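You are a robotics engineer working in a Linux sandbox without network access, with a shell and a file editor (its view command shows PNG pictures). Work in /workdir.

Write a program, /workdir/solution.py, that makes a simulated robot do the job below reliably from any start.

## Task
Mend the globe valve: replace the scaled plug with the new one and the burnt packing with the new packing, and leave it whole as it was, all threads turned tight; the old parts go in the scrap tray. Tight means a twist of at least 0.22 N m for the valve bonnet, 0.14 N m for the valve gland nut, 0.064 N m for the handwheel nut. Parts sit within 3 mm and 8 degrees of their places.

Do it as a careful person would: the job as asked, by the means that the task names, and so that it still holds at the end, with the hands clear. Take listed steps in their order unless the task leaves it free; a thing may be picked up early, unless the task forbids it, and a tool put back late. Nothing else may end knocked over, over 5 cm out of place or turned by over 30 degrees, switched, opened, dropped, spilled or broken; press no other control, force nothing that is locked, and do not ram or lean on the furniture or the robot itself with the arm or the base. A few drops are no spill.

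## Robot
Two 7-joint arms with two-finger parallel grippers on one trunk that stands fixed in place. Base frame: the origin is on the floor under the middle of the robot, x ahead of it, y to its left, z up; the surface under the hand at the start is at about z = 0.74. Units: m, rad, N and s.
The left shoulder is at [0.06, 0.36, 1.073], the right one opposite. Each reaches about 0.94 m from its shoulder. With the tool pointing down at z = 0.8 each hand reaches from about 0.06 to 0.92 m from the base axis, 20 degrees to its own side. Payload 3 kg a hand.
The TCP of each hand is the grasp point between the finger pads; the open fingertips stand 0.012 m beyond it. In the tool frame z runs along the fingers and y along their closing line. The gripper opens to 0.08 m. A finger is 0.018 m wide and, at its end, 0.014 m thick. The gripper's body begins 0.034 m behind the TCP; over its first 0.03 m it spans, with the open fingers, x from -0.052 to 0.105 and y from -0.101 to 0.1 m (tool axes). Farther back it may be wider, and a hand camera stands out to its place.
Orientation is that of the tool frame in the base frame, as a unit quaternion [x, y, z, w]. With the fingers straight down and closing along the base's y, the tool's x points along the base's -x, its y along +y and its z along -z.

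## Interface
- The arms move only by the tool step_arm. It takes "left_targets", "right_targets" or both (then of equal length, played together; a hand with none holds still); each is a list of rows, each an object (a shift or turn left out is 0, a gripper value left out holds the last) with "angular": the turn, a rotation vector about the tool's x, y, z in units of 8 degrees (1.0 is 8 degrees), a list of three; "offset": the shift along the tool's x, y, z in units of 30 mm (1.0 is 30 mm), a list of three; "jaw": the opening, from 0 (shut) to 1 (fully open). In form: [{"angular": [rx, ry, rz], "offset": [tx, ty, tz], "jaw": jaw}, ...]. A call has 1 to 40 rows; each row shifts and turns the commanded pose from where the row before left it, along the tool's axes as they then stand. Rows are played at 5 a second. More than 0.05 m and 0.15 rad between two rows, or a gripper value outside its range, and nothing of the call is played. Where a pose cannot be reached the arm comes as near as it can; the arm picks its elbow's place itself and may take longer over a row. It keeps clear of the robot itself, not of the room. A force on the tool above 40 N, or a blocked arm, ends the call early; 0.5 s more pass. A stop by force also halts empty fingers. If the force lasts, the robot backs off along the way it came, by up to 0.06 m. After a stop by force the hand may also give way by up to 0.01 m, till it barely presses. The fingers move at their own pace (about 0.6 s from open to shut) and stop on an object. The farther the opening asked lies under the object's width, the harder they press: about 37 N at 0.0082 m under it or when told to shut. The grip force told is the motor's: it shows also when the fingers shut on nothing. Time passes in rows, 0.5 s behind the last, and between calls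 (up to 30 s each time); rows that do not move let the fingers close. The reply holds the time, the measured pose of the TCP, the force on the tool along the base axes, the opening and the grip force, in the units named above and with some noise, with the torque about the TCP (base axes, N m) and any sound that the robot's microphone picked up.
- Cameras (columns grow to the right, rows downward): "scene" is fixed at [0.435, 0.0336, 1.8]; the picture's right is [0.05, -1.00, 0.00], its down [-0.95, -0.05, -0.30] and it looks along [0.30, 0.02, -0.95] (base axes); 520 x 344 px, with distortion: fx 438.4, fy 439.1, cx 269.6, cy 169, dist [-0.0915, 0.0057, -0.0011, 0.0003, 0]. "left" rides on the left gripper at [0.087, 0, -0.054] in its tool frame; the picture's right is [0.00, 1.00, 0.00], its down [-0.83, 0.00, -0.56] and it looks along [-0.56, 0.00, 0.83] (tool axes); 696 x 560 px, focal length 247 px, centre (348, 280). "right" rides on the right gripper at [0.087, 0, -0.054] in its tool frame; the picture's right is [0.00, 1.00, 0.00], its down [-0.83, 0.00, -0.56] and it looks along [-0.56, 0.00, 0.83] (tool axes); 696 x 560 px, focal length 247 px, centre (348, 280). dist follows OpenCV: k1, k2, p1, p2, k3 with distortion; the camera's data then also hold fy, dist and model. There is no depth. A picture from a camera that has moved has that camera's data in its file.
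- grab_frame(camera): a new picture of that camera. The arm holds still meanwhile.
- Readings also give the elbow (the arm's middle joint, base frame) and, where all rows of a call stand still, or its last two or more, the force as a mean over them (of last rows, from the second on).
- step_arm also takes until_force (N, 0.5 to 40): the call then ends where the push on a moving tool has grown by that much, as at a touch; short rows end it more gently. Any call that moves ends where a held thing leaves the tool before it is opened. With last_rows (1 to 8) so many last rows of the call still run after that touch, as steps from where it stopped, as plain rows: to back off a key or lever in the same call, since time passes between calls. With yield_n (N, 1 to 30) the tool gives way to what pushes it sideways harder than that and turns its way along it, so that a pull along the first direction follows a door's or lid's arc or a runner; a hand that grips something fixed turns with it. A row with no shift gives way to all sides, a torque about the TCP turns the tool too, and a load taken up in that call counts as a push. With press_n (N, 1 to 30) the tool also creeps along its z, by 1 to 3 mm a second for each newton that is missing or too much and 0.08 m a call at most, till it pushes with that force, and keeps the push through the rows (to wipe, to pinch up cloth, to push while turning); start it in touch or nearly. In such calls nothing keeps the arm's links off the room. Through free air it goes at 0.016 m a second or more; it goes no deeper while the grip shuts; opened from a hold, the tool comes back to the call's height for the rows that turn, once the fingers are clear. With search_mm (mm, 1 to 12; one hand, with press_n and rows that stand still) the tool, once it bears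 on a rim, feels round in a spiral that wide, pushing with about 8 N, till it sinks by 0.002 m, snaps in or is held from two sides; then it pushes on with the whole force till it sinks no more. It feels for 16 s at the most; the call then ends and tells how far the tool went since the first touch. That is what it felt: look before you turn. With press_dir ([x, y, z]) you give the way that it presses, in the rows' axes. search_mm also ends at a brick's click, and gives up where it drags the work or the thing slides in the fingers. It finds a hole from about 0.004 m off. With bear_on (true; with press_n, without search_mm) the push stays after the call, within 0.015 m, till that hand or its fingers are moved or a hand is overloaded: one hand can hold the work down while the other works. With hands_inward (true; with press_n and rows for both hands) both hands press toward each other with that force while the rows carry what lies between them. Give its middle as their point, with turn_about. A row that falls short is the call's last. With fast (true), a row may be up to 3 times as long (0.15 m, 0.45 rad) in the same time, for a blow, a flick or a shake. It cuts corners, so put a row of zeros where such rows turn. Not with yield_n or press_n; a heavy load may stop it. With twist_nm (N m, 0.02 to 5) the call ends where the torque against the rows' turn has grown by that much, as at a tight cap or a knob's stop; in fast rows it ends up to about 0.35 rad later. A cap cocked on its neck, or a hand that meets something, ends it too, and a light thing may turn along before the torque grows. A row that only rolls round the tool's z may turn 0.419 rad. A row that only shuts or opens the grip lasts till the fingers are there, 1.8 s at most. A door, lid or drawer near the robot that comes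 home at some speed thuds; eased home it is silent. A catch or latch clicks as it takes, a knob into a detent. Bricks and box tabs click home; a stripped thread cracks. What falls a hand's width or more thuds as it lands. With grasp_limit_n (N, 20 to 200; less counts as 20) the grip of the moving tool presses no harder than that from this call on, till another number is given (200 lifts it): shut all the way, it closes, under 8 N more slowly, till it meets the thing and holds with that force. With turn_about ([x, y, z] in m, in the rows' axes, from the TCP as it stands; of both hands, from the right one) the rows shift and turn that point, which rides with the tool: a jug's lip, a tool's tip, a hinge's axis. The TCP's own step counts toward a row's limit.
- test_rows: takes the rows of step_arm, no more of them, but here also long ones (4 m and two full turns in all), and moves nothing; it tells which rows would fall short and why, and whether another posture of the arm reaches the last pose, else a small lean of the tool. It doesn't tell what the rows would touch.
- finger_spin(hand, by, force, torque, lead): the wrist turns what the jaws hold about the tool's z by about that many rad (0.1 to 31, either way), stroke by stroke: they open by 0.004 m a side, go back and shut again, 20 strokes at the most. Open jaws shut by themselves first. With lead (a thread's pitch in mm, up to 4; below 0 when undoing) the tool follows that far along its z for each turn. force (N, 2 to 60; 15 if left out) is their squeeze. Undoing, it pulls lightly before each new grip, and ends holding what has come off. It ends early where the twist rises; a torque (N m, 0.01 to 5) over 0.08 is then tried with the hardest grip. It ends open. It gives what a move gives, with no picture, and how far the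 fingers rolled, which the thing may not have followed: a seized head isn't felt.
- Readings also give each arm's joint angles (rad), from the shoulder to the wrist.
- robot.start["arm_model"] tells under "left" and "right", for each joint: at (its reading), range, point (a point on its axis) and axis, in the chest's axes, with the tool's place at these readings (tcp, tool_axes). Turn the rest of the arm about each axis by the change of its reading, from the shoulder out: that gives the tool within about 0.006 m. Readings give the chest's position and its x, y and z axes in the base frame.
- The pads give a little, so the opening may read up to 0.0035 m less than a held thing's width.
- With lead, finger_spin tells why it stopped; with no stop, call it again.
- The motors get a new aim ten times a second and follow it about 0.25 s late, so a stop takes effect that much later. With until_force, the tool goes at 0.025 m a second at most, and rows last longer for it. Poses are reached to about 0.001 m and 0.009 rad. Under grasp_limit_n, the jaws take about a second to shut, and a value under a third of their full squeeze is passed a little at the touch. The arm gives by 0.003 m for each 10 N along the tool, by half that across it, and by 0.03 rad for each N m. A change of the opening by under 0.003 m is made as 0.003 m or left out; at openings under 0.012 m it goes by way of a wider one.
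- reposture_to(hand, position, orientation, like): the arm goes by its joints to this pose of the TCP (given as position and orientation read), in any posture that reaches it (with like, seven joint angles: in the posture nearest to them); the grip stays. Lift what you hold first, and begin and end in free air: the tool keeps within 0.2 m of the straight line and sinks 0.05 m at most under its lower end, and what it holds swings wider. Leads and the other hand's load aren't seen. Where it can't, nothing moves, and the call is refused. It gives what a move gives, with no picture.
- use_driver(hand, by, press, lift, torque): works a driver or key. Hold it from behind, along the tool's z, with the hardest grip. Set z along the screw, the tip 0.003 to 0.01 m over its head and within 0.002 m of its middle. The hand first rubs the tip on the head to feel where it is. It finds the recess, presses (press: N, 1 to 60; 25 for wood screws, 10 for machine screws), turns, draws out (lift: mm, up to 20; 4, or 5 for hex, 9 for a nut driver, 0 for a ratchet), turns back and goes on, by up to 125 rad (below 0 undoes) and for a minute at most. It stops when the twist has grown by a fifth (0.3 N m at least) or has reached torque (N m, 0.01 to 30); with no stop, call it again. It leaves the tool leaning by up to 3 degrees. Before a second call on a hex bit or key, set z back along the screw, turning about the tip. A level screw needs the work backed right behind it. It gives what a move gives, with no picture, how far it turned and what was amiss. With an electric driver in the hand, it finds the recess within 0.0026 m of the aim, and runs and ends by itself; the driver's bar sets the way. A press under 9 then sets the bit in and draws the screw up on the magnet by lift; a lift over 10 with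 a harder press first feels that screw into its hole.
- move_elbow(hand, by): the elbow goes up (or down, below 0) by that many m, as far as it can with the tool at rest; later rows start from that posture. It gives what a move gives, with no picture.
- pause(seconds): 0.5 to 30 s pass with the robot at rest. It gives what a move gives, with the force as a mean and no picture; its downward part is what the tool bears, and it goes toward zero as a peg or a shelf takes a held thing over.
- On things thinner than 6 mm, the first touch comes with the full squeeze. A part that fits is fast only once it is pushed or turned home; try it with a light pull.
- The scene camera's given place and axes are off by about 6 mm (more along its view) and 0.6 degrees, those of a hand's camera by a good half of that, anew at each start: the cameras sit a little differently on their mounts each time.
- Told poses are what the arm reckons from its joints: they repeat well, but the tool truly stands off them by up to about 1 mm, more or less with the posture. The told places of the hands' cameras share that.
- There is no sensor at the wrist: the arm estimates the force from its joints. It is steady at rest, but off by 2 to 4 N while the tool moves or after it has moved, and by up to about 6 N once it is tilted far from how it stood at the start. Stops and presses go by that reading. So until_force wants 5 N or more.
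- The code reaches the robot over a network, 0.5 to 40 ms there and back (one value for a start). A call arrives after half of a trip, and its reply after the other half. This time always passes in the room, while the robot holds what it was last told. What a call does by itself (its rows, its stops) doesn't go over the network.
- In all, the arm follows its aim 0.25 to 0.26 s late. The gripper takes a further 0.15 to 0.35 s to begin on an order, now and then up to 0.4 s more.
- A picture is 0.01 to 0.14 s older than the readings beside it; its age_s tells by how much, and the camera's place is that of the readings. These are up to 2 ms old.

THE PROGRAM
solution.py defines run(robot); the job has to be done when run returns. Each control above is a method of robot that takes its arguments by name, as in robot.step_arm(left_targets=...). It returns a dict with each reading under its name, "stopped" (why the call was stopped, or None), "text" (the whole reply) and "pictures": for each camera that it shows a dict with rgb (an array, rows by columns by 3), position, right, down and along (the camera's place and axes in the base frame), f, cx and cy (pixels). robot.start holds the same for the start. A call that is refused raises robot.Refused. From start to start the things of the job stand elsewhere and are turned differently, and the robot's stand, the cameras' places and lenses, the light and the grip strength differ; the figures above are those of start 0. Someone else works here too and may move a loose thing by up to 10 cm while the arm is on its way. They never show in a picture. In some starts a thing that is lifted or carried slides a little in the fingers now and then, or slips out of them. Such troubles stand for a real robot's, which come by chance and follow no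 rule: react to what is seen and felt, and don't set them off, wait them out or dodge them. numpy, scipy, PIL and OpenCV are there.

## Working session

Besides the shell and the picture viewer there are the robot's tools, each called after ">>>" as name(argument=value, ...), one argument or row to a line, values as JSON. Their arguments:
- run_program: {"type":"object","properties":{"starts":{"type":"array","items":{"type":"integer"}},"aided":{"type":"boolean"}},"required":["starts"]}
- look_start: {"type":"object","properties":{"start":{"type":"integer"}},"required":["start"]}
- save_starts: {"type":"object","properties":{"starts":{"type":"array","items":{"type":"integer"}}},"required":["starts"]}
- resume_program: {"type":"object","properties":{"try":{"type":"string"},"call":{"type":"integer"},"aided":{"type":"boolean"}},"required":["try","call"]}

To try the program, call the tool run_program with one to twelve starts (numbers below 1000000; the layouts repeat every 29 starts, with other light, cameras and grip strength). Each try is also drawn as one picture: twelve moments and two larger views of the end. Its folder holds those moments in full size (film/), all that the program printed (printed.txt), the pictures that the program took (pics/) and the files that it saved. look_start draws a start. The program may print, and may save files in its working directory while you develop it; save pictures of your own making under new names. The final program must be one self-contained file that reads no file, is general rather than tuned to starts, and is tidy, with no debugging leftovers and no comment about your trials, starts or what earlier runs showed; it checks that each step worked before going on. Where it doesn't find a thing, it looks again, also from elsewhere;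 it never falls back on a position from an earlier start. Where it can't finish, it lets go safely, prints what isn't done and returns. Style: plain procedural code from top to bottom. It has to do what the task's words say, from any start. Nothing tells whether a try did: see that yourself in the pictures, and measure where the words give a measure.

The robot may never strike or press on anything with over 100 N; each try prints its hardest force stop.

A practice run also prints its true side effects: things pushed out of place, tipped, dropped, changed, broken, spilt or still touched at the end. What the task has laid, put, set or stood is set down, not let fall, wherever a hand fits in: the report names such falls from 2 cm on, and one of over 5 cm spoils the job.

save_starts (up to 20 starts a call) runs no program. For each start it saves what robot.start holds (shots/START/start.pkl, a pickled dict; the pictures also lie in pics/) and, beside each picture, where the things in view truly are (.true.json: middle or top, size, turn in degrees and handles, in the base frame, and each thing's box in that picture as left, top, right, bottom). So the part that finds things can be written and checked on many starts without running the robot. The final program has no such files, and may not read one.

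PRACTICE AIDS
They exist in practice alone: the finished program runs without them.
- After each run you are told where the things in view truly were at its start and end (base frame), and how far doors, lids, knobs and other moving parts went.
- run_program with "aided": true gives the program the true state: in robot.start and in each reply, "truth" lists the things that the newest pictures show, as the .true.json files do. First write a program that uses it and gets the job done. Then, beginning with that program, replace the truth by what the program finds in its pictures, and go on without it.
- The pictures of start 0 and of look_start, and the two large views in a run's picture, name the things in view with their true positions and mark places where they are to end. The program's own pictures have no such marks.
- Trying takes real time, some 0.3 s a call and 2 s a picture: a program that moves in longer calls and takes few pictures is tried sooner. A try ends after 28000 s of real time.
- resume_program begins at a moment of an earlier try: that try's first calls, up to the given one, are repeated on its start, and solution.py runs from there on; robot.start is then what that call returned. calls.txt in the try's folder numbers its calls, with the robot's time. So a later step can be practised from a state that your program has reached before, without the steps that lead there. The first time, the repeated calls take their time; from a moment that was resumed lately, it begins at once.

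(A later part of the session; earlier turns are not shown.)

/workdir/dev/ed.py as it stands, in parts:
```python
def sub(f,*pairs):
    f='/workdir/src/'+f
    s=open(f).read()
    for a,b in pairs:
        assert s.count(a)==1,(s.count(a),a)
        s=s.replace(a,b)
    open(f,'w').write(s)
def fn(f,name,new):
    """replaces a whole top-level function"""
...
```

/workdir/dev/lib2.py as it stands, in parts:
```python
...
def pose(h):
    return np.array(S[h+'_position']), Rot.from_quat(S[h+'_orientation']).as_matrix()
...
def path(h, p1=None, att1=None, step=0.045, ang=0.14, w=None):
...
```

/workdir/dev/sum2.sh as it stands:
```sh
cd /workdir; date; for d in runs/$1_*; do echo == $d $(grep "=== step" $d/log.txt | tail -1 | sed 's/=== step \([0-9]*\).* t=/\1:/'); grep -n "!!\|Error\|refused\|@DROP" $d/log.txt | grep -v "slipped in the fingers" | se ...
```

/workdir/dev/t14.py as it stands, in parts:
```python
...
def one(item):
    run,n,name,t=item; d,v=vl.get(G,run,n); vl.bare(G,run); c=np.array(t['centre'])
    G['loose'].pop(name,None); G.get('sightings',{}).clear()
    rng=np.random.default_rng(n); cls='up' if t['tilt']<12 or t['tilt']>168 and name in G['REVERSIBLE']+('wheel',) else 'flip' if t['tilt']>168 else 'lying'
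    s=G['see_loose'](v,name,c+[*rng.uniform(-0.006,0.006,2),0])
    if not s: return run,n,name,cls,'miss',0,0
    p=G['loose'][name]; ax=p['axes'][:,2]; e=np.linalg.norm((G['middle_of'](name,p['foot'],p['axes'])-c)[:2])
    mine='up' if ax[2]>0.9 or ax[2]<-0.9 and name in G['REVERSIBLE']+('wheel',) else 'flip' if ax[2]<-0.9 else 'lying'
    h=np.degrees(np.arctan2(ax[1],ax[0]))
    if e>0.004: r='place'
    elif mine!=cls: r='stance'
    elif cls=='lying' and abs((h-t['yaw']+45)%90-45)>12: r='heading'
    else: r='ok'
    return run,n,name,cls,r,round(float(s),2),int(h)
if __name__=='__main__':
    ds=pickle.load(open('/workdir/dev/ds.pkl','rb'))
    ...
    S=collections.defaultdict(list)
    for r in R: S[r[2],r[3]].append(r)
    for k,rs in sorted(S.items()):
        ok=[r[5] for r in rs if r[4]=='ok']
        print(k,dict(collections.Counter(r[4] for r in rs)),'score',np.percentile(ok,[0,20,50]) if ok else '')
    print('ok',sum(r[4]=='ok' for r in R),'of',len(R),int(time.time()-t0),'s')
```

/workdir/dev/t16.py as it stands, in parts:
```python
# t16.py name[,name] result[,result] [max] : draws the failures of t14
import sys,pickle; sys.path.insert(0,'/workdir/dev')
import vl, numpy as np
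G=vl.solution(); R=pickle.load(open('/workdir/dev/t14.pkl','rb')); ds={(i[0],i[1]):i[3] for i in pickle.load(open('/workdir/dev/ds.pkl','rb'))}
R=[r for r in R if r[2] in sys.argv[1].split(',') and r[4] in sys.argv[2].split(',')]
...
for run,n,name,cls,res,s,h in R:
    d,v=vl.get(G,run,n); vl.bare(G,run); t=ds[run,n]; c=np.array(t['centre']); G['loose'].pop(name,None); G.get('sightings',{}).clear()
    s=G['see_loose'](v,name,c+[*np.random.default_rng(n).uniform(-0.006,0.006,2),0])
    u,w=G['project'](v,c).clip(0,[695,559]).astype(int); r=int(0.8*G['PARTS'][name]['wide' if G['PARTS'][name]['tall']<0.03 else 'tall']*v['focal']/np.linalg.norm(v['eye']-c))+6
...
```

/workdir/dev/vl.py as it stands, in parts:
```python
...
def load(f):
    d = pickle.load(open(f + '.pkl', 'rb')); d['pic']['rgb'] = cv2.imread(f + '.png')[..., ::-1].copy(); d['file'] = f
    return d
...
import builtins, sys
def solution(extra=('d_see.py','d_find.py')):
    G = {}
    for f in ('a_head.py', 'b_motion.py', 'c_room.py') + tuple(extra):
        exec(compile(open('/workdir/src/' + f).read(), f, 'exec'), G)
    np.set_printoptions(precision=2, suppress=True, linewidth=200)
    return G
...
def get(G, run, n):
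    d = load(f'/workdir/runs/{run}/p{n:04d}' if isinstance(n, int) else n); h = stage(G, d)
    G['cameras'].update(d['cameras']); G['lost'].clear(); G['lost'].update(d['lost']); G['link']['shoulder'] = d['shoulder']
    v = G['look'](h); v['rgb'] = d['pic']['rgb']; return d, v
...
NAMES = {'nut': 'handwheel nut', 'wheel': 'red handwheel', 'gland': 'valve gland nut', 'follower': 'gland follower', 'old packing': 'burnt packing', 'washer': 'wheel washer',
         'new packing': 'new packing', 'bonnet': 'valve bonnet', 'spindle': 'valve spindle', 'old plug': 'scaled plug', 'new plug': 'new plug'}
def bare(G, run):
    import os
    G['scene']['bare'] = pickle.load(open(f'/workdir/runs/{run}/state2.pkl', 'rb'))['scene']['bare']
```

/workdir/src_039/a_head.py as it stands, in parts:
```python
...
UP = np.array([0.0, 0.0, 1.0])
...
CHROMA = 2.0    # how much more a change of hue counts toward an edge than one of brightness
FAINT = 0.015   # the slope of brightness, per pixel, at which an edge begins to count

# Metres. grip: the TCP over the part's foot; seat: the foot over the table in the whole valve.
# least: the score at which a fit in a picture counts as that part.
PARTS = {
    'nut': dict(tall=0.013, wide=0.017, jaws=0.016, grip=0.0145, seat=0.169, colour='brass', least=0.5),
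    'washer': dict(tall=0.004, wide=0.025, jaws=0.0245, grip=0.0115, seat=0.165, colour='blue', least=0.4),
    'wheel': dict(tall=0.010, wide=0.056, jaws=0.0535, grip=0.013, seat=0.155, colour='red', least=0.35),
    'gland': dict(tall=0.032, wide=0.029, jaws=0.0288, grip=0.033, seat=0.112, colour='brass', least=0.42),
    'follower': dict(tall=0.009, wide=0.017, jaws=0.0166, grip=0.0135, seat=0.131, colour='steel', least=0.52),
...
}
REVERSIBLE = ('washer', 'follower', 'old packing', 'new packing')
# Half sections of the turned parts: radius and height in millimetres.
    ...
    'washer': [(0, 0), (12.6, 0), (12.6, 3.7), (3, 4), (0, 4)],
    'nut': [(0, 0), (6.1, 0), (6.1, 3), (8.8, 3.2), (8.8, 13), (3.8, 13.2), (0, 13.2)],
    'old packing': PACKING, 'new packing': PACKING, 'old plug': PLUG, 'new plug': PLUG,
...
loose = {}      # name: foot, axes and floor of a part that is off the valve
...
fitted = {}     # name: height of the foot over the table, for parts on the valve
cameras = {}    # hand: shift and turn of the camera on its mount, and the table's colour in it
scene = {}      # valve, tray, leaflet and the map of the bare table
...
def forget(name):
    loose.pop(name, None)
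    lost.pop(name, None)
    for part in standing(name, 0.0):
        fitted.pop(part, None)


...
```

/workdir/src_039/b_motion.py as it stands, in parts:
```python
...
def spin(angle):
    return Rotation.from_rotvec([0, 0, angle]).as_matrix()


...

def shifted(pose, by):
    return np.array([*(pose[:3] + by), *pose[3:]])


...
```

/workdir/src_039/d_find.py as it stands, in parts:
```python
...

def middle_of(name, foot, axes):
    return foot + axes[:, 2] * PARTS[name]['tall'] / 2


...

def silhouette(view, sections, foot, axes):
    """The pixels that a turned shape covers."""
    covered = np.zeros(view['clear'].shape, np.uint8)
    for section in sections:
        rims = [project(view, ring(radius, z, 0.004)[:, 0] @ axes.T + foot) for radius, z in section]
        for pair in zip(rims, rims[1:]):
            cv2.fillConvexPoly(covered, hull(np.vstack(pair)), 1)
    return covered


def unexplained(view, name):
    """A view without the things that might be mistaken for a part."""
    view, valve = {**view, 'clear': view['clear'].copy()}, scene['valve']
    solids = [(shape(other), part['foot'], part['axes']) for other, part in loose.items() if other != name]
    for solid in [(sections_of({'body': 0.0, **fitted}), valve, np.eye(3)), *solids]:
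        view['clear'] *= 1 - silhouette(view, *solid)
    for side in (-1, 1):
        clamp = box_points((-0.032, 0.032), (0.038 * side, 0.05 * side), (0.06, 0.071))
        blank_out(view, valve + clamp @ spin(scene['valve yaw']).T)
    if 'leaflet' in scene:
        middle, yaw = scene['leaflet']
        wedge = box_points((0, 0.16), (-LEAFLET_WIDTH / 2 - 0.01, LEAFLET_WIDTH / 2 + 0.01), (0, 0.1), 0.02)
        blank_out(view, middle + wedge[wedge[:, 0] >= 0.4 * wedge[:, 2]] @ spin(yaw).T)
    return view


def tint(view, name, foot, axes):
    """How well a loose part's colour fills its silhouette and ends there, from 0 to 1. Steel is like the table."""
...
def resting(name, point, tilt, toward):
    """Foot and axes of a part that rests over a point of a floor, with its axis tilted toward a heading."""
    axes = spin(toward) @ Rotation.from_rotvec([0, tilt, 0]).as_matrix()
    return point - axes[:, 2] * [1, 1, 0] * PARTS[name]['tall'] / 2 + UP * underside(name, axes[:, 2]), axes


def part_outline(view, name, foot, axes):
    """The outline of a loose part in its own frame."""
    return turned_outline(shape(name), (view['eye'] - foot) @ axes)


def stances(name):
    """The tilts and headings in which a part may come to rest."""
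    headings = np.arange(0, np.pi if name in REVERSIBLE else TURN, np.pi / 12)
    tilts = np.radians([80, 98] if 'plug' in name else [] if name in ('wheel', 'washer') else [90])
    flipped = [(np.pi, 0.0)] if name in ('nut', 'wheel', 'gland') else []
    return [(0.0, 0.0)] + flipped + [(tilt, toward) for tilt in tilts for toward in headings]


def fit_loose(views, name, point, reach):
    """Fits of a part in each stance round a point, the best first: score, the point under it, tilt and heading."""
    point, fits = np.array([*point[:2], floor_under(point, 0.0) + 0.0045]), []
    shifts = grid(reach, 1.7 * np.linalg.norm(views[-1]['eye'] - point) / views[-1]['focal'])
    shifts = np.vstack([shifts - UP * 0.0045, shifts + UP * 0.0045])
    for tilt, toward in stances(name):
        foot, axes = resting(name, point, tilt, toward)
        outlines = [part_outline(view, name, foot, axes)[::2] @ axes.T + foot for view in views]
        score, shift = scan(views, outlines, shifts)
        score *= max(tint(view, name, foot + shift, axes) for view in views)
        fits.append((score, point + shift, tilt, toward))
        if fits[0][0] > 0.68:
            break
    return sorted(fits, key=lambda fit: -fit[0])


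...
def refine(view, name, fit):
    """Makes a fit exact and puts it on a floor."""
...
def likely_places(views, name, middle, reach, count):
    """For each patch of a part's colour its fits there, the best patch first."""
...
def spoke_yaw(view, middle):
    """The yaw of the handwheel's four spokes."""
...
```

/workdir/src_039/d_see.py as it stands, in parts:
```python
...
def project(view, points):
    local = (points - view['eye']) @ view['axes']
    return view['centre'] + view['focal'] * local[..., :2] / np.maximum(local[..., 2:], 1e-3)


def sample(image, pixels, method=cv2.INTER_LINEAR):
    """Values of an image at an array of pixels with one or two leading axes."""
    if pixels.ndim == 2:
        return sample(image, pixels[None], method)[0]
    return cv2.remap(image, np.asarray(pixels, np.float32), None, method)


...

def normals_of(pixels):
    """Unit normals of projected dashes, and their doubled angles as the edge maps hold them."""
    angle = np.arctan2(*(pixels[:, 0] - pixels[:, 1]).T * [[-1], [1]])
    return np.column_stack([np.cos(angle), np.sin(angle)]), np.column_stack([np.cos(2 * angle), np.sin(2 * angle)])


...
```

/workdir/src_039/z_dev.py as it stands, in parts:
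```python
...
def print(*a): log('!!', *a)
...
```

View /workdir/pics/m.png

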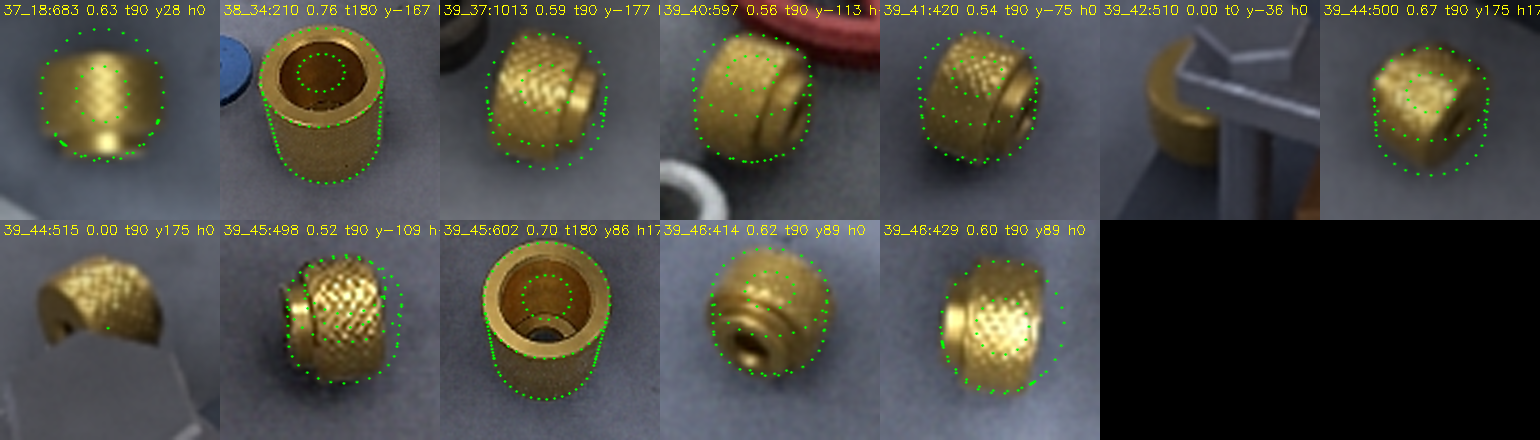

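```bash
cd /workdir; python - <<'E'
import sys; sys.path.insert(0,'dev')
from ed import sub, fn
sub('a_head.py',
 ("REVERSIBLE = ('washer', 'follower', 'old packing', 'new packing')","REVERSIBLE = ('washer', 'wheel', 'follower', 'old packing', 'new packing')"),
 ("'nut': [(0, 0), (6.1, 0),","'nut': [(0, 0), (2.8, 0), (6.1, 0),"))
sub('d_find.py',("if name in ('nut', 'wheel', 'gland') else []","if name in ('nut', 'gland') else []"))
E
cat > dev/t17.py <<'E'
# features of all refined stances
import sys,pickle,collections,time; sys.path.insert(0,'/workdir/dev')
import vl, numpy as np, cv2
from multiprocessing import Pool
G=vl.solution(); src=open('/workdir/src/d_find.py').read().replace('fits[0][0] > 0.68','False'); exec(src,G)
def one(item):
    run,n,name,t=item; d,v=vl.get(G,run,n); vl.bare(G,run); c=np.array(t['centre'])
    G['loose'].pop(name,None); v=G['unexplained'](v,name)
    rng=np.random.default_rng(n); cls='up' if t['tilt']<12 or t['tilt']>168 and name in G['REVERSIBLE'] else 'flip' if t['tilt']>168 else 'lying'
    F=G['fit_loose']([v],name,c+[*rng.uniform(-0.006,0.006,2),0],0.014); out=[]
    u=G['project'](v,c); r=(0.6*np.hypot(G['PARTS'][name]['wide'],G['PARTS'][name]['tall'])+0.002)*v['focal']/np.linalg.norm(v['eye']-c)
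    win=cv2.circle(np.zeros(v['clear'].shape,np.uint8),tuple(u.astype(int).tolist()),int(r),1,-1)*v['clear']>0
    for k,f in enumerate(F):
        if k>=12 and 0<f[2]<3: continue
        s,p,ti,to=G['refine'](v,name,f); foot,axes=G['resting'](name,p,ti,to)
        sil=G['silhouette'](v,G['shape'](name),foot,axes)[win]>0; H=v['hues'][win]
        a=sil.mean() if len(sil) else 0; b=(H[sil].mean(0)-H[~sil].mean(0))**2*a*(1-a) if 0<a<1 else np.zeros(3)
        ax=axes[:,2]; e=np.linalg.norm((G['middle_of'](name,foot,axes)-c)[:2])
        mine='up' if ax[2]>0.9 else 'flip' if ax[2]<-0.9 else 'lying'; h=np.degrees(to)
        ok=e<0.004 and mine==cls and not(cls=='lying' and abs((h-t['yaw']+45)%90-45)>14)
        o=G['part_outline'](v,name,foot,axes)@axes.T+foot; px=G['project'](v,o); L=np.linalg.norm(px[:,0]-px[:,1],axis=1)
        mid=px.mean(1); dd=G['normals_of'](px)[1]; g=(G['sample'](v['grain'],mid)*dd).sum(1); en=(G['sample'](v['edges'],mid)[:,:2]*dd).sum(1)
        out.append(dict(rank=k,coarse=f[0],s=s,tint=G['tint'](v,name,foot,axes),b=b,var=H.var(0) if len(H) else np.ones(3),ok=ok,mine=mine,h=h,e=e,tilt=ti,p=p,g=g,en=en,L=L*G['sample'](v['clear'],mid)))
    return run,n,name,cls,t,out
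if __name__=='__main__':
    ds=pickle.load(open('/workdir/dev/ds.pkl','rb'))
    ds=[i for i in ds if i[2] not in('wheel','washer')]
    with Pool(2) as p: R=p.map(one,ds,4)
    pickle.dump(R,open('/workdir/dev/t17.pkl','wb'))
E
time OMP_NUM_THREADS=1 python dev/t17.py
```

```text
real	3m33.456s
user	6m55.318s
sys	0m2.198s
```

```bash
cd /workdir; cat > dev/t18.py <<'E'
import pickle,collections,numpy as np
R=pickle.load(open('/workdir/dev/t17.pkl','rb'))
R=[r for r in R if any(f['ok'] for f in r[5])]
print(len(R))
def ev(lab,score,top=12,show=False):
    bad=collections.Counter(); m=[]
    for run,n,name,cls,t,F in R:
        F=[f for f in F if f['rank']<top or f['mine']!='lying']
        S=score(F,name); k=int(np.argmax(S))
        if not F[k]['ok']:
            bad[name+' '+cls]+=1
            if show: print(run,n,name,cls,F[k]['mine'],round(S[k],2),max([round(s,2) for s,f in zip(S,F) if f['ok']],default=None))
    print(lab,sum(bad.values()),dict(bad))
def contrast(F,w): 
    c=np.array([f['b']@w for f in F]); return c/max(c.max(),1e-9)
for top in(4,8,12): ev(f'base{top}',lambda F,n:[f['s'] for f in F],top)
for wb in (0,0.02,0.06,0.2):
  for k in (0.5,1,2):
    ev(f'con {wb} {k}',lambda F,n:np.array([f['s'] for f in F])*contrast(F,np.array([wb,1,1]))**k,8)
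def edge(f,F0,clip): 
    g=f['en']/(np.abs(f['en'])+F0**2)
    return (np.maximum(g,clip)*f['L']).sum()/max(f['L'].sum(),1e-9)*f['tint']
for F0 in(0.015,0.03,0.05):
  for clip in(-1,0): ev(f'edge {F0} {clip}',lambda F,n:[edge(f,F0,clip) for f in F],8)
E
python dev/t18.py
```

```text
399
base4 37 {'new packing lying': 4, 'new plug lying': 6, 'nut lying': 12, 'old plug lying': 8, 'follower lying': 2, 'spindle lying': 2, 'follower up': 2, 'nut up': 1}
base8 36 {'new packing lying': 4, 'new plug lying': 6, 'nut lying': 11, 'old plug lying': 8, 'follower lying': 2, 'spindle lying': 2, 'follower up': 2, 'nut up': 1}
base12 36 {'new packing lying': 4, 'new plug lying': 6, 'nut lying': 11, 'old plug lying': 8, 'follower lying': 2, 'spindle lying': 2, 'follower up': 2, 'nut up': 1}
con 0 0.5 52 {'new packing lying': 10, 'new plug lying': 6, 'follower up': 11, 'nut lying': 10, 'old plug lying': 8, 'follower lying': 2, 'spindle lying': 2, 'new packing up': 2, 'nut up': 1}
con 0 1 57 {'new packing lying': 11, 'new plug lying': 6, 'follower up': 15, 'nut lying': 7, 'old plug lying': 9, 'follower lying': 3, 'spindle lying': 2, 'new packing up': 3, 'nut up': 1}
con 0 2 65 {'new packing lying': 12, 'new plug lying': 6, 'follower up': 21, 'nut lying': 5, 'old plug lying': 9, 'follower lying': 5, 'spindle lying': 2, 'new packing up': 4, 'nut up': 1}
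con 0.02 0.5 72 {'follower up': 19, 'new packing lying': 9, 'new packing up': 10, 'new plug lying': 6, 'nut lying': 10, 'old plug lying': 8, 'follower lying': 7, 'spindle lying': 2, 'nut up': 1}
con 0.02 1 81 {'follower up': 25, 'new packing lying': 12, 'new packing up': 11, 'new plug lying': 6, 'nut lying': 7, 'old plug lying': 9, 'follower lying': 8, 'spindle lying': 2, 'nut up': 1}
con 0.02 2 92 {'follower up': 36, 'new packing lying': 12, 'new packing up': 13, 'new plug lying': 6, 'nut lying': 5, 'old plug lying': 9, 'follower lying': 8, 'spindle lying': 2, 'nut up': 1}
con 0.06 0.5 84 {'follower up': 26, 'new packing lying': 9, 'new packing up': 14, 'new plug lying': 6, 'nut lying': 10, 'old plug lying': 8, 'follower lying': 8, 'spindle lying': 2, 'nut up': 1}
con 0.06 1 91 {'follower up': 32, 'new packing lying': 12, 'new packing up': 14, 'new plug lying': 6, 'nut lying': 7, 'old plug lying': 9, 'follower lying': 8, 'spindle lying': 2, 'nut up': 1}
con 0.06 2 98 {'follower up': 37, 'new packing lying': 13, 'new packing up': 17, 'new plug lying': 6, 'nut lying': 5, 'old plug lying': 9, 'follower lying': 8, 'spindle lying': 2, 'nut up': 1}
con 0.2 0.5 88 {'follower up': 29, 'new packing lying': 9, 'new packing up': 15, 'new plug lying': 6, 'nut lying': 10, 'old plug lying': 8, 'follower lying': 8, 'spindle lying': 2, 'nut up': 1}
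con 0.2 1 96 {'follower up': 33, 'new packing lying': 12, 'new packing up': 17, 'new plug lying': 6, 'nut lying': 7, 'old plug lying': 9, 'follower lying': 8, 'spindle lying': 2, 'nut up': 2}
con 0.2 2 105 {'follower up': 37, 'new packing lying': 14, 'new packing up': 22, 'new plug lying': 6, 'nut lying': 5, 'old plug lying': 9, 'follower lying': 8, 'spindle lying': 2, 'nut up': 2}
edge 0.015 -1 36 {'new packing lying': 3, 'new plug lying': 6, 'nut lying': 13, 'old plug lying': 7, 'follower lying': 2, 'spindle lying': 2, 'follower up': 2, 'nut up': 1}
edge 0.015 0 33 {'new packing lying': 4, 'new plug lying': 6, 'nut lying': 10, 'old plug lying': 7, 'follower lying': 2, 'spindle lying': 2, 'follower up': 1, 'nut up': 1}
edge 0.03 -1 32 {'new packing lying': 3, 'new plug lying': 6, 'nut lying': 11, 'old plug lying': 7, 'follower lying': 1, 'spindle lying': 2, 'follower up': 1, 'nut up': 1}
edge 0.03 0 27 {'new packing lying': 2, 'new plug lying': 6, 'nut lying': 6, 'old plug lying': 7, 'follower lying': 2, 'spindle lying': 2, 'follower up': 1, 'nut up': 1}
edge 0.05 -1 27 {'new packing lying': 2, 'new plug lying': 6, 'nut lying': 6, 'old plug lying': 7, 'follower lying': 1, 'spindle lying': 2, 'follower up': 2, 'nut up': 1}
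edge 0.05 0 26 {'new packing lying': 1, 'new plug lying': 6, 'nut lying': 5, 'old plug lying': 7, 'follower lying': 2, 'spindle lying': 2, 'follower up': 1, 'new packing up': 1, 'nut up': 1}
```

```bash
cd /workdir; cat >> dev/t18.py <<'E'
print()
for F0 in(0.07,0.1,0.15):
  ev(f'edge {F0}',lambda F,n:[edge(f,F0,0) for f in F],8)
ev('',lambda F,n:[edge(f,0.07,0) for f in F],8,True)
E
python dev/t18.py | tail -32; python dev/t16.py "new plug,old plug,spindle,follower" heading,miss,place 21
```

```text
edge 0.07 28 {'new packing lying': 2, 'new plug lying': 6, 'nut lying': 5, 'old plug lying': 7, 'follower lying': 2, 'spindle lying': 2, 'follower up': 2, 'new packing up': 1, 'nut up': 1}
edge 0.1 32 {'new packing lying': 2, 'new plug lying': 6, 'nut lying': 3, 'old plug lying': 7, 'follower lying': 2, 'spindle lying': 2, 'follower up': 4, 'new packing up': 2, 'nut up': 1, 'gland flip': 2, 'old plug up': 1}
edge 0.15 33 {'new packing lying': 3, 'new plug lying': 6, 'nut lying': 3, 'old plug lying': 7, 'follower lying': 1, 'spindle lying': 2, 'follower up': 5, 'new packing up': 2, 'nut up': 1, 'gland flip': 2, 'old plug up': 1}
035_start12 537 new packing lying lying 0.32 0.3
035_start24 57 new plug lying lying 0.58 0.32
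037_start0 418 new plug lying lying 0.5 0.44
037_start0 437 new plug lying lying 0.49 0.19
037_start0 451 new plug lying lying 0.5 None
037_start0 487 new plug lying lying 0.48 0.12
037_start0 528 new plug lying lying 0.51 0.43
037_start12 78 new packing lying lying 0.41 0.41
037_start18 156 nut lying up 0.47 0.46
037_start18 683 nut lying up 0.42 0.41
037_start18 696 nut lying up 0.48 0.46
038_start23 355 old plug lying lying 0.48 0.44
038_start23 466 follower lying lying 0.21 0.2
038_start23 781 follower lying lying 0.21 0.2
038_start26 570 spindle lying lying 0.2 0.11
038_start26 658 spindle lying up 0.17 0.15
038_start33 373 old plug lying lying 0.2 0.14
039_start37 413 follower up lying 0.37 0.27
039_start41 1026 follower up lying 0.38 0.38
039_start41 1208 new packing up lying 0.62 0.6
039_start42 510 nut up lying 0.43 0.38
039_start42 1140 old plug lying lying 0.25 None
039_start42 1148 old plug lying lying 0.18 None
039_start42 1162 old plug lying lying 0.21 None
039_start42 1169 old plug lying lying 0.28 0.08
039_start42 1176 old plug lying lying 0.31 0.14
039_start44 515 nut lying up 0.74 0.53
039_start46 450 nut lying up 0.46 0.46
 28 {'new packing lying': 2, 'new plug lying': 6, 'nut lying': 5, 'old plug lying': 7, 'follower lying': 2, 'spindle lying': 2, 'follower up': 2, 'new packing up': 1, 'nut up': 1}
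```

View /workdir/pics/m.png

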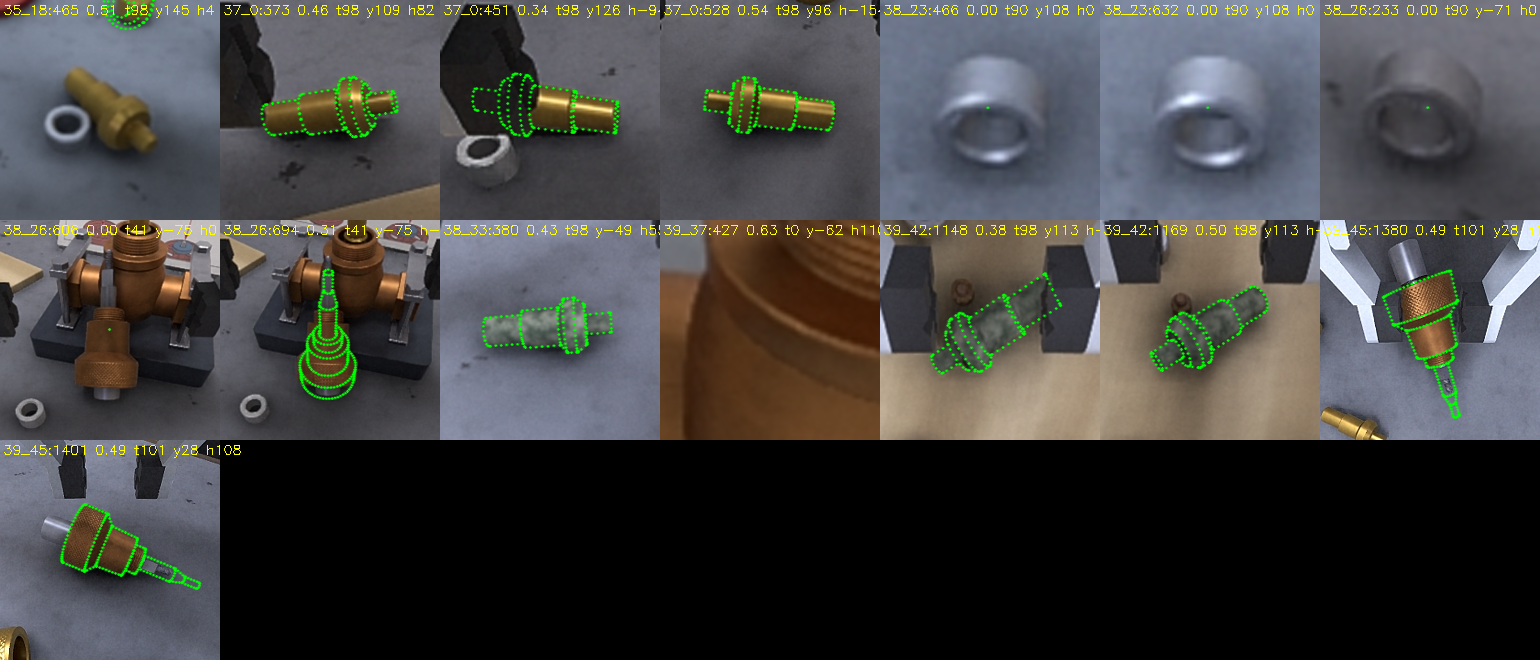

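```bash
cd /workdir; python - <<'E'
s=open('dev/t18.py').read(); s=s[:s.index('for top in')]+s[s.index('def edge'):s.index('for F0 in(0.015')]
s=s.replace("R=[r for r in R if any","""for r in R:
    if 'plug' in r[2]:
        for f in r[5]: f['ok']=f['e']<0.004 and f['mine']==r[3]
R=[r for r in R if r[2]!='spindle' and any""")
open('dev/t18.py','w').write(s+'''
ev('base',lambda F,n:[f['s'] for f in F],8)
for F0 in(0.04,0.05,0.07,0.1):
  for w in(0,0.3,1): ev(f'{F0} {w}',lambda F,n:[edge(f,F0,0)+w*f['s'] for f in F],8)
def rel(F,q):
    ref=np.median([np.percentile(np.abs(f['en']),75) for f in F]); return [edge(f,np.sqrt(ref*q),0) for f in F]
for q in(0.1,0.25,0.5,1): ev(f'rel {q}',lambda F,n:rel(F,q),8)
for top in(4,6,8,12): ev(f'top {top}',lambda F,n:[edge(f,0.05,0) for f in F],top)
for r in R:
    if r[2]=='follower' and r[3]=='lying': print(r[:2],[(round(f['s'],2),round(f['tint'],2),f['rank']) for f in r[5] if f['ok']][:2], round(max(f['s'] for f in r[5]),2))
''')
E
python dev/t18.py
```

```text
386
base 20 {'new packing lying': 4, 'nut lying': 11, 'follower lying': 2, 'follower up': 2, 'nut up': 1}
0.04 0 11 {'new packing lying': 1, 'nut lying': 5, 'follower lying': 2, 'follower up': 1, 'new packing up': 1, 'nut up': 1}
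0.04 0.3 11 {'new packing lying': 1, 'nut lying': 6, 'follower lying': 2, 'follower up': 1, 'nut up': 1}
0.04 1 18 {'new packing lying': 3, 'nut lying': 9, 'follower lying': 3, 'follower up': 2, 'nut up': 1}
0.05 0 11 {'new packing lying': 1, 'nut lying': 5, 'follower lying': 2, 'follower up': 1, 'new packing up': 1, 'nut up': 1}
0.05 0.3 12 {'new packing lying': 1, 'nut lying': 6, 'follower lying': 2, 'follower up': 2, 'nut up': 1}
0.05 1 18 {'new packing lying': 3, 'nut lying': 9, 'follower lying': 3, 'follower up': 2, 'nut up': 1}
0.07 0 13 {'new packing lying': 2, 'nut lying': 5, 'follower lying': 2, 'follower up': 2, 'new packing up': 1, 'nut up': 1}
0.07 0.3 12 {'new packing lying': 1, 'nut lying': 5, 'follower lying': 3, 'follower up': 2, 'nut up': 1}
0.07 1 17 {'new packing lying': 3, 'nut lying': 8, 'follower lying': 3, 'follower up': 2, 'nut up': 1}
0.1 0 17 {'new packing lying': 2, 'nut lying': 3, 'follower lying': 2, 'follower up': 4, 'new packing up': 2, 'nut up': 1, 'gland flip': 2, 'old plug up': 1}
0.1 0.3 14 {'new packing lying': 2, 'nut lying': 6, 'follower lying': 3, 'follower up': 2, 'nut up': 1}
0.1 1 17 {'new packing lying': 3, 'nut lying': 8, 'follower lying': 3, 'follower up': 2, 'nut up': 1}
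rel 0.1 14 {'new packing lying': 3, 'nut lying': 6, 'follower lying': 2, 'follower up': 1, 'new packing up': 1, 'nut up': 1}
rel 0.25 12 {'new packing lying': 2, 'nut lying': 5, 'follower lying': 2, 'follower up': 1, 'new packing up': 1, 'nut up': 1}
rel 0.5 19 {'new packing lying': 3, 'nut lying': 5, 'follower lying': 2, 'follower up': 5, 'new packing up': 2, 'nut up': 1, 'gland flip': 1}
rel 1 19 {'new packing lying': 2, 'nut lying': 4, 'follower lying': 2, 'follower up': 6, 'new packing up': 2, 'nut up': 1, 'gland flip': 2}
top 4 14 {'new packing lying': 2, 'nut lying': 7, 'follower lying': 2, 'follower up': 1, 'new packing up': 1, 'nut up': 1}
top 6 12 {'new packing lying': 1, 'nut lying': 6, 'follower lying': 2, 'follower up': 1, 'new packing up': 1, 'nut up': 1}
top 8 11 {'new packing lying': 1, 'nut lying': 5, 'follower lying': 2, 'follower up': 1, 'new packing up': 1, 'nut up': 1}
top 12 11 {'new packing lying': 1, 'nut lying': 5, 'follower lying': 2, 'follower up': 1, 'new packing up': 1, 'nut up': 1}
('038_start23', 466) [(np.float64(0.39), np.float32(1.0), 1), (np.float64(0.17), np.float32(1.0), 9)] 0.39
('038_start23', 502) [(np.float64(0.34), np.float32(1.0), 0), (np.float64(0.34), np.float32(1.0), 1)] 0.35
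('038_start23', 572) [(np.float64(0.4), np.float32(1.0), 2)] 0.4
('038_start23', 632) [(np.float64(0.41), np.float32(1.0), 0), (np.float64(0.37), np.float32(1.0), 1)] 0.41
('038_start23', 708) [(np.float64(0.4), np.float32(1.0), 0), (np.float64(0.42), np.float32(1.0), 1)] 0.42
('038_start23', 781) [(np.float64(0.41), np.float32(1.0), 2), (np.float64(0.22), np.float32(1.0), 11)] 0.44
('038_start26', 233) [(np.float64(0.34), np.float32(1.0), 0), (np.float64(0.33), np.float32(1.0), 2)] 0.39
('038_start26', 269) [(np.float64(0.4), np.float32(1.0), 0), (np.float64(0.36), np.float32(1.0), 1)] 0.4
```

```bash
cd /workdir; python - <<'E'
import sys; sys.path.insert(0,'dev')
from ed import sub, fn
sub('a_head.py',
 ("FAINT = 0.015   # the slope of brightness, per pixel, at which an edge begins to count\n",
  "FAINT = 0.015   # the slope of brightness, per pixel, at which an edge begins to count\nCRISP = 0.05    # the slope of an edge that is more than a shadow's\n"),
 ("cameras = {} ","opinions = {}   # name: a place, and for each look at the part there which axes it spoke for and how much\ncameras = {} "))
sub('d_find.py',
 ("        if fits[0][0] > 0.68:\n","        if len(fits) == 2 and max(fits[0][0], score) > 0.75:\n"))
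fn('d_find.py','see_loose','''
def crispness(view, name, foot, axes):
    """Like the score of a fit, but faint edges count for less; it tells a part's stances apart."""
    pixels = project(view, part_outline(view, name, foot, axes) @ axes.T + foot)
    strength = (sample(view['edges'], pixels.mean(1))[:, :2] * normals_of(pixels)[1]).sum(1).clip(0)
    weights = np.linalg.norm(pixels[:, 0] - pixels[:, 1], axis=1) * sample(view['clear'], pixels.mean(1))
    return weights @ (strength / (strength + CRISP ** 2)) / max(weights.sum(), 1) * tint(view, name, foot, axes)


def same_way(name, axis, other):
    return (abs(axis @ other) if name in REVERSIBLE else axis @ other) > 0.9


def agreed_fit(view, name, fits):
    """Of some fits at one place, the one that this look and the earlier ones at that place speak for most."""
    place, said = opinions.get(name, (None, []))
    if not said or apart(place, fits[0][1]) > 0.012:
        said = [[(UP, 0.03)]]
    poses = [resting(name, *fit[1:]) for fit in fits]
    worths = np.array([crispness(view, name, *pose) for pose in poses])
    axes = [pose[1][:, 2] for pose in poses]
    earlier = [sum(max(worth * same_way(name, axis, other) for other, worth in opinion) for opinion in said)
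               for axis in axes]
    opinions[name] = fits[0][1], [*said, list(zip(axes, (worths - worths.max() + 0.15).clip(0)))]
    return fits[np.argmax(worths + earlier)]


def see_loose(view, name, near):
    """Finds a loose part exactly in a close view, at or about a point. Its score, or zero if it is not there."""
    view = unexplained(view, name)
    fits = [refine(view, name, fit) for fit in fit_loose([view], name, near, 0.014)[:8]]
    if max(fit[0] for fit in fits) < 0.65:
        fits += [refine(view, name, fit) for some in likely_places([view], name, near, 0.13, 4)[:2] for fit in some[:6]]
    trust = [fit[0] * (1.5 if apart(fit[1], near) < 0.012 else 1) for fit in fits]
    score, place = fits[np.argmax(trust)][:2]
    if max(trust) < PARTS[name]['least']:
        return 0.0
    rivals = [fit for fit in fits if apart(fit[1], place) < 0.008 and fit[0] > score / 2]
    _, point, tilt, toward = agreed_fit(view, name, rivals)
    foot, axes = resting(name, point, tilt, toward)
    if name == 'wheel':
        axes = spin(spoke_yaw(view, foot + axes[:, 2] * 0.005) - toward) @ axes
    forget(name)
    loose[name] = {'foot': foot, 'axes': axes, 'floor': point[2]}
    return score
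''')
sub('b_motion.py',("def shifted(pose, by):",'''def apart(point, other):
    """How far two points lie apart on the level."""
    return np.linalg.norm(np.subtract(point[:2], other[:2]))


def shifted(pose, by):'''))
E
sed -i "s/G.get('sightings',{}).clear()/G['opinions'].clear()/" dev/t14.py dev/t16.py
sed -i "s/    elif cls=='lying' and abs/    elif cls=='lying' and 'plug' not in name and abs/" dev/t14.py
cat > dev/t19.py <<'E'
# near-search scores on bare table
import sys,pickle,collections,time; sys.path.insert(0,'/workdir/dev')
import vl, numpy as np
from multiprocessing import Pool
G=vl.solution()
def one(item):
    run,n,name0,t=item; d,v0=vl.get(G,run,n); vl.bare(G,run); c=np.array(t['centre']); rng=np.random.default_rng(n); out=[]
    p=c+0.055*G['heading'](rng.uniform(0,6.3))
    if min(G['apart'](p,k['centre']) for nm,k in d['known'].items() if nm in vl.NAMES.values())<0.045: return out
    for name in ('follower',rng.choice(['nut','gland','washer','old packing','new packing','old plug','new plug'])):
        v=G['unexplained'](v0,name); F=[G['refine'](v,name,f) for f in G['fit_loose']([v],name,p,0.014)[:8]]
        out.append((str(name),max([f[0] for f in F if G['apart'](f[1],p)<0.012],default=0),G['clutter_gap'](p[None])[0]>0.02))
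    return out
if __name__=='__main__':
    ds=pickle.load(open('/workdir/dev/ds.pkl','rb'))[::2]
    with Pool(2) as p: R=sum(p.map(one,ds,4),[])
    for k in sorted({(r[0],r[2]) for r in R}):
        s=[r[1] for r in R if (r[0],r[2])==k]; print(k,len(s),np.percentile(s,[50,90,97,100]),round(G['PARTS'][k[0]]['least']/1.5,2))
E
export OMP_NUM_THREADS=1; python dev/t14.py all;  python dev/t19.py
```

```text
('follower', 'lying') {'heading': 4, 'ok': 3, 'place': 1} score [0.35 0.37 0.41]
('follower', 'up') {'ok': 56, 'place': 2, 'miss': 1} score [0.6  0.71 0.75]
('gland', 'flip') {'ok': 5, 'stance': 2} score [0.73 0.75 0.87]
('gland', 'lying') {'ok': 42} score [0.62 0.76 0.79]
('gland', 'up') {'ok': 10} score [0.9  0.92 0.93]
('new packing', 'lying') {'place': 3, 'ok': 21, 'miss': 3} score [0.51 0.54 0.58]
('new packing', 'up') {'ok': 52, 'miss': 3, 'place': 4} score [0.65 0.72 0.79]
('new plug', 'lying') {'ok': 33} score [0.34 0.46 0.53]
('new plug', 'up') {'ok': 22} score [0.32 0.7  0.74]
('nut', 'lying') {'stance': 7, 'ok': 34, 'miss': 1} score [0.54 0.6  0.68]
('nut', 'up') {'ok': 10, 'stance': 1} score [0.34 0.79 0.84]
('old packing', 'lying') {'ok': 6} score [0.62 0.62 0.64]
('old packing', 'up') {'ok': 36, 'place': 1} score [0.68 0.78 0.82]
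('old plug', 'lying') {'ok': 22} score [0.37 0.39 0.44]
('old plug', 'up') {'ok': 15} score [0.34 0.48 0.57]
('spindle', 'lying') {'place': 10, 'miss': 2} score 
('spindle', 'up') {'ok': 16} score [0.57 0.64 0.69]
('washer', 'up') {'ok': 30, 'miss': 1} score [0.4  0.89 0.91]
('wheel', 'up') {'ok': 21} score [0.62 0.74 0.81]
ok 434 of 480 284 s
('follower', np.False_) 35 [0.   0.17 0.33 0.5 ] 0.35
('follower', np.True_) 137 [0.01 0.11 0.25 0.5 ] 0.35
('gland', np.False_) 6 [0.   0.01 0.02 0.02] 0.28
('gland', np.True_) 19 [0. 0. 0. 0.] 0.28
('new packing', np.False_) 1 [0.15 0.15 0.15 0.15] 0.25
('new packing', np.True_) 17 [0.   0.04 0.06 0.06] 0.25
('new plug', np.False_) 1 [0.08 0.08 0.08 0.08] 0.19
('new plug', np.True_) 23 [0. 0. 0. 0.] 0.19
('nut', np.False_) 6 [0.   0.04 0.06 0.08] 0.33
('nut', np.True_) 12 [0. 0. 0. 0.] 0.33
('old packing', np.False_) 5 [0. 0. 0. 0.] 0.32
('old packing', np.True_) 26 [0.   0.02 0.16 0.26] 0.32
('old plug', np.False_) 12 [0.   0.01 0.02 0.02] 0.19
('old plug', np.True_) 15 [0.   0.01 0.02 0.02] 0.19
('washer', np.False_) 4 [0. 0. 0. 0.] 0.27
('washer', np.True_) 25 [0. 0. 0. 0.] 0.27
```

```bash
cd /workdir; python dev/t16.py "gland,nut,follower,new packing" heading,miss,place,stance 28
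```

```text
(no output)
```

View /workdir/pics/m.png

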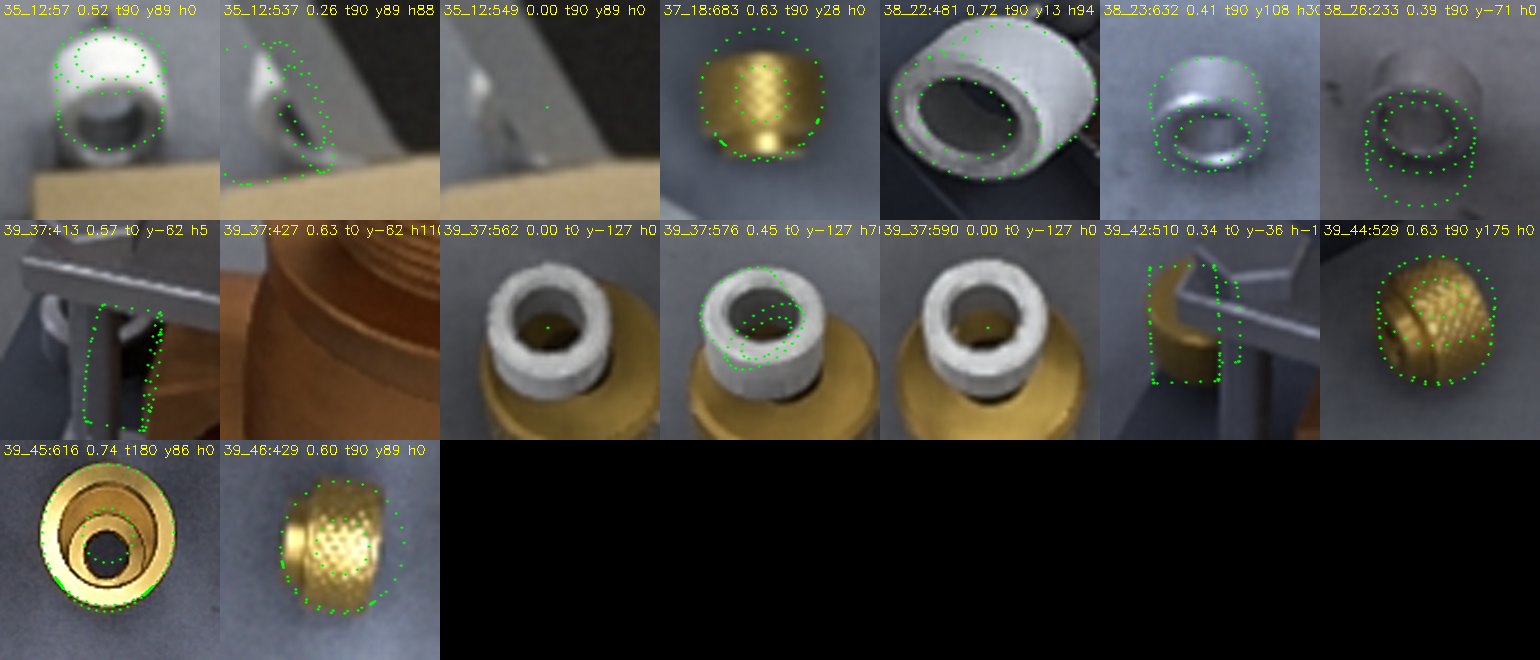

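```bash
cd /workdir; cat > dev/t20.py <<'E'
import sys,pickle; sys.path.insert(0,'/workdir/dev')
import vl, numpy as np
G=vl.solution(); R=pickle.load(open('/workdir/dev/t17.pkl','rb')); name=sys.argv[1]
make={'nut':(lambda p:[(0,0),(p[0],0),(p[1],0),(p[1],p[2]),(p[3],p[4]),(p[3],p[5]),(p[6],13.2),(0,13.2)],[2.8,6.1,3,8.8,3.2,13,3.8],('lying','up')),
 'gland':(lambda p:[(0,0),(p[0],0),(p[1],p[2]),(p[1],p[3]),(p[4],32),(0,32)],[9.8,14.6,0.8,31,5.6],('flip','up','lying')),
 'follower':(lambda p:[(0,0),(p[0],0),(p[1],p[2]),(p[1],9-p[2]),(p[0],9),(0,9)],[5.7,8.5,0.4],('lying','up'))}[name]
items=[]
for cls in make[2]:
    rs=[r for r in R if r[2]==name and r[3]==cls and any(f['ok'] for f in r[5])]; rs=rs[::max(1,len(rs)//(12 if cls==make[2][0] else 4))]
    for run,n,_,_,t,F in rs:
        f=max([f for f in F if f['ok']],key=lambda f:f['s']); d,v=vl.get(G,run,n); vl.bare(G,run); v.pop('rgb')
        items.append((cls,v,(0,f['p'],f['tilt'],np.radians(f['h'])),dict(G['scene'])))
def val(p):
    G['SECTIONS'][name]=make[0](p); out={}
    for cls,v,fit,sc in items:
        G['scene'].update(sc); r=G['refine'](v,name,fit); out.setdefault(cls,[]).append(G['crispness'](v,name,*G['resting'](name,*r[1:])))
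    return np.mean(sum(out.values(),[])),{k:round(float(np.mean(x)),3) for k,x in out.items()}
p=np.array(make[1],float); best=val(p); print(p,best)
for step in (0.5,0.5,0.25):
    for i in range(len(p)):
        for s in (step,-step):
            q=p.copy(); q[i]+=s; v=val(q)
            if v[0]>best[0]+0.001: p,best=q,v; break
    print(p,best,flush=True)
E
export OMP_NUM_THREADS=1; (python dev/t20.py nut > /tmp/a; cat /tmp/a) & (python dev/t20.py gland; python dev/t20.py follower) > /tmp/b; wait; cat /tmp/b
```

```text
[ 2.8  6.1  3.   8.8  3.2 13.   3.8] (np.float64(0.6276787932928647), {'lying': 0.616, 'up': 0.654})
[ 2.8  6.1  3.5  8.8  2.7 12.5  3.3] (np.float64(0.6379982930531478), {'lying': 0.629, 'up': 0.66})
[ 2.8  6.6  3.5  8.8  2.7 12.5  2.8] (np.float64(0.6419153382756759), {'lying': 0.627, 'up': 0.677})
[ 2.8  6.6  3.5  8.8  2.7 12.5  2.8] (np.float64(0.6419153382756759), {'lying': 0.627, 'up': 0.677})
[ 9.8 14.6  0.8 31.   5.6] (np.float64(0.7060144591463349), {'flip': 0.702, 'up': 0.744, 'lying': 0.674})
[10.3 15.1  0.3 31.   5.6] (np.float64(0.7303724214654359), {'flip': 0.723, 'up': 0.738, 'lying': 0.734})
[10.3 15.1  0.3 31.   5.6] (np.float64(0.7303724214654359), {'flip': 0.723, 'up': 0.738, 'lying': 0.734})
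[10.55 14.85  0.05 31.    5.6 ] (np.float64(0.7413509016245458), {'flip': 0.745, 'up': 0.744, 'lying': 0.734})
[5.7 8.5 0.4] (np.float64(0.43035655431818043), {'lying': 0.27, 'up': 0.687})
[6.2 8.5 0.4] (np.float64(0.4399948754537676), {'lying': 0.306, 'up': 0.655})
[6.2 8.5 0.4] (np.float64(0.4399948754537676), {'lying': 0.306, 'up': 0.655})
[6.45 8.5  0.4 ] (np.float64(0.4457587680034073), {'lying': 0.322, 'up': 0.644})
```

```bash
cd /workdir; sh dev/sum2.sh 038 420; grep -n "@DROP old plug" -A60 runs/038_start34/log.txt | grep "pic\|@H\|END" | head -8 | cut -c1-150;  grep "END scaled" runs/038_start34/log.txt
```

```text
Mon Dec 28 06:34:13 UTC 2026
== runs/038_start22 13:538
125:@washer | 194:@gland | 462:@new packing | 539: the new packing is not where it was. | 580: the new packing has moved. | 630: there is no way to take hold of the new packing. | 640: the left arm did not get through: out of reach. | (+2) 711: the new packing is not where it was. | 756: the new packing has moved. | (+1) 769:NOT DONE | 
== runs/038_start23 14:601
190:@gland | 375:@old plug | 506:@follower | 568: the follower is not where it was. | (+3) 916:!! The follower is nowhere to be seen. | 919: the follower has not been found. | 1033: the follower is not where it was. | (+2) 1253:!! The follower is nowhere to be seen. | 1256: the follower has not been found. | 1257:NOT DONE | 
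== runs/038_start26 12:698
229:@follower | 375:@spindle | 437: the right arm did not get through: stopped in row 7 (right hand): the | 448: the valve is not where it was. | 491: the spindle is caught on the valve. | 598:@spindle | 656: the spindle is not where it was. | (+1) 778:!! The spindle is nowhere to be seen. | 781: the spindle has not been found. | 833: the spindle is not where it was. | (+2) 988: the spindle has moved. | 1002: the spi
== runs/038_start27 8:450
179:@wheel | 331:@old packing | 358: something is in the way of the fingers at the old packing. | 372: the right arm did not get through: stopped in row 1 (right hand): the | 387: something is in the way of the fingers at the old packing. | (+6) 478:NOT DONE | 
== runs/038_start28 19:898
192:@gland | 333:@old packing | 393:@old plug | 626:@wheel | 688:@washer | 809:!! The valve is mended. | 
== runs/038_start30 6:353
204:@gland | 278:!! The gland is nowhere to be seen. | 289: the right arm did not get through: stopped in row 1 (right hand): the | (+3) 337: the right arm did not get through: stopped in row 1 (right hand): the | 349: the right arm did not get through: stopped in row 1 (right hand): the | (+4) 398:NOT DONE | 
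== runs/038_start31 15:695
92:@nut | 136:@washer | 237:@follower | 393:@old plug | 452:@new plug | 542:@new packing | 602:@follower | 636:@gland | 726:!! The gland is nowhere to be seen. | 729: the gland has not been found. | 827:!! The gland is nowhere to be seen. | 830: the gland has not been found. | 929:!! The gland is nowhere to be seen. | 932: the gland has not been found. | 1027:!! The gland is nowhere to be seen. | 1030: the gland has 
== runs/038_start32 13:740
558:@new packing | 575: there is no way to take hold of the new packing. | (+8) 672:NOT DONE | 
== runs/038_start33 15:703
190:@gland | 319:@old packing | 405:@old plug | 494:@spindle | 611:@gland | 661: the gland has moved. | (+8) 760:NOT DONE | 
== runs/038_start34 11:541
88:@nut | 210:@gland | 368:@old plug | 426:!! The old plug is nowhere to be seen. | 485: the new plug does not go onto the valve. | (+1) 606:@new plug | 657: there is no way to take hold of the new plug. | 723:!! The new plug is nowhere to be seen. | 726: the new plug has not been found. | 771: there is no way to take hold of the new plug. | 825:!! The new plug is nowhere to be seen. | 828: the new plug has not been 
== runs/038_start35 15:629
443:@new packing | 505:@follower | 544:@gland | 595: the gland does not get tight. | (+8) 925:NOT DONE | 
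== runs/038_start36 15:696
152:@washer | 226:@gland | 259:@follower | 504:@new packing | 613: the gland has moved. | (+9) 726:NOT DONE | 
378-   #344 pic right
380-@H old plug None None None
383-   #348 pic right
385-@H old plug None None None
391-   #356 pic left
395-   #361 pic left
397-   #365 pic left
399-   #369 pic left
END scaled plug [0.635, 0.026, 0.821] -110.0 27
```

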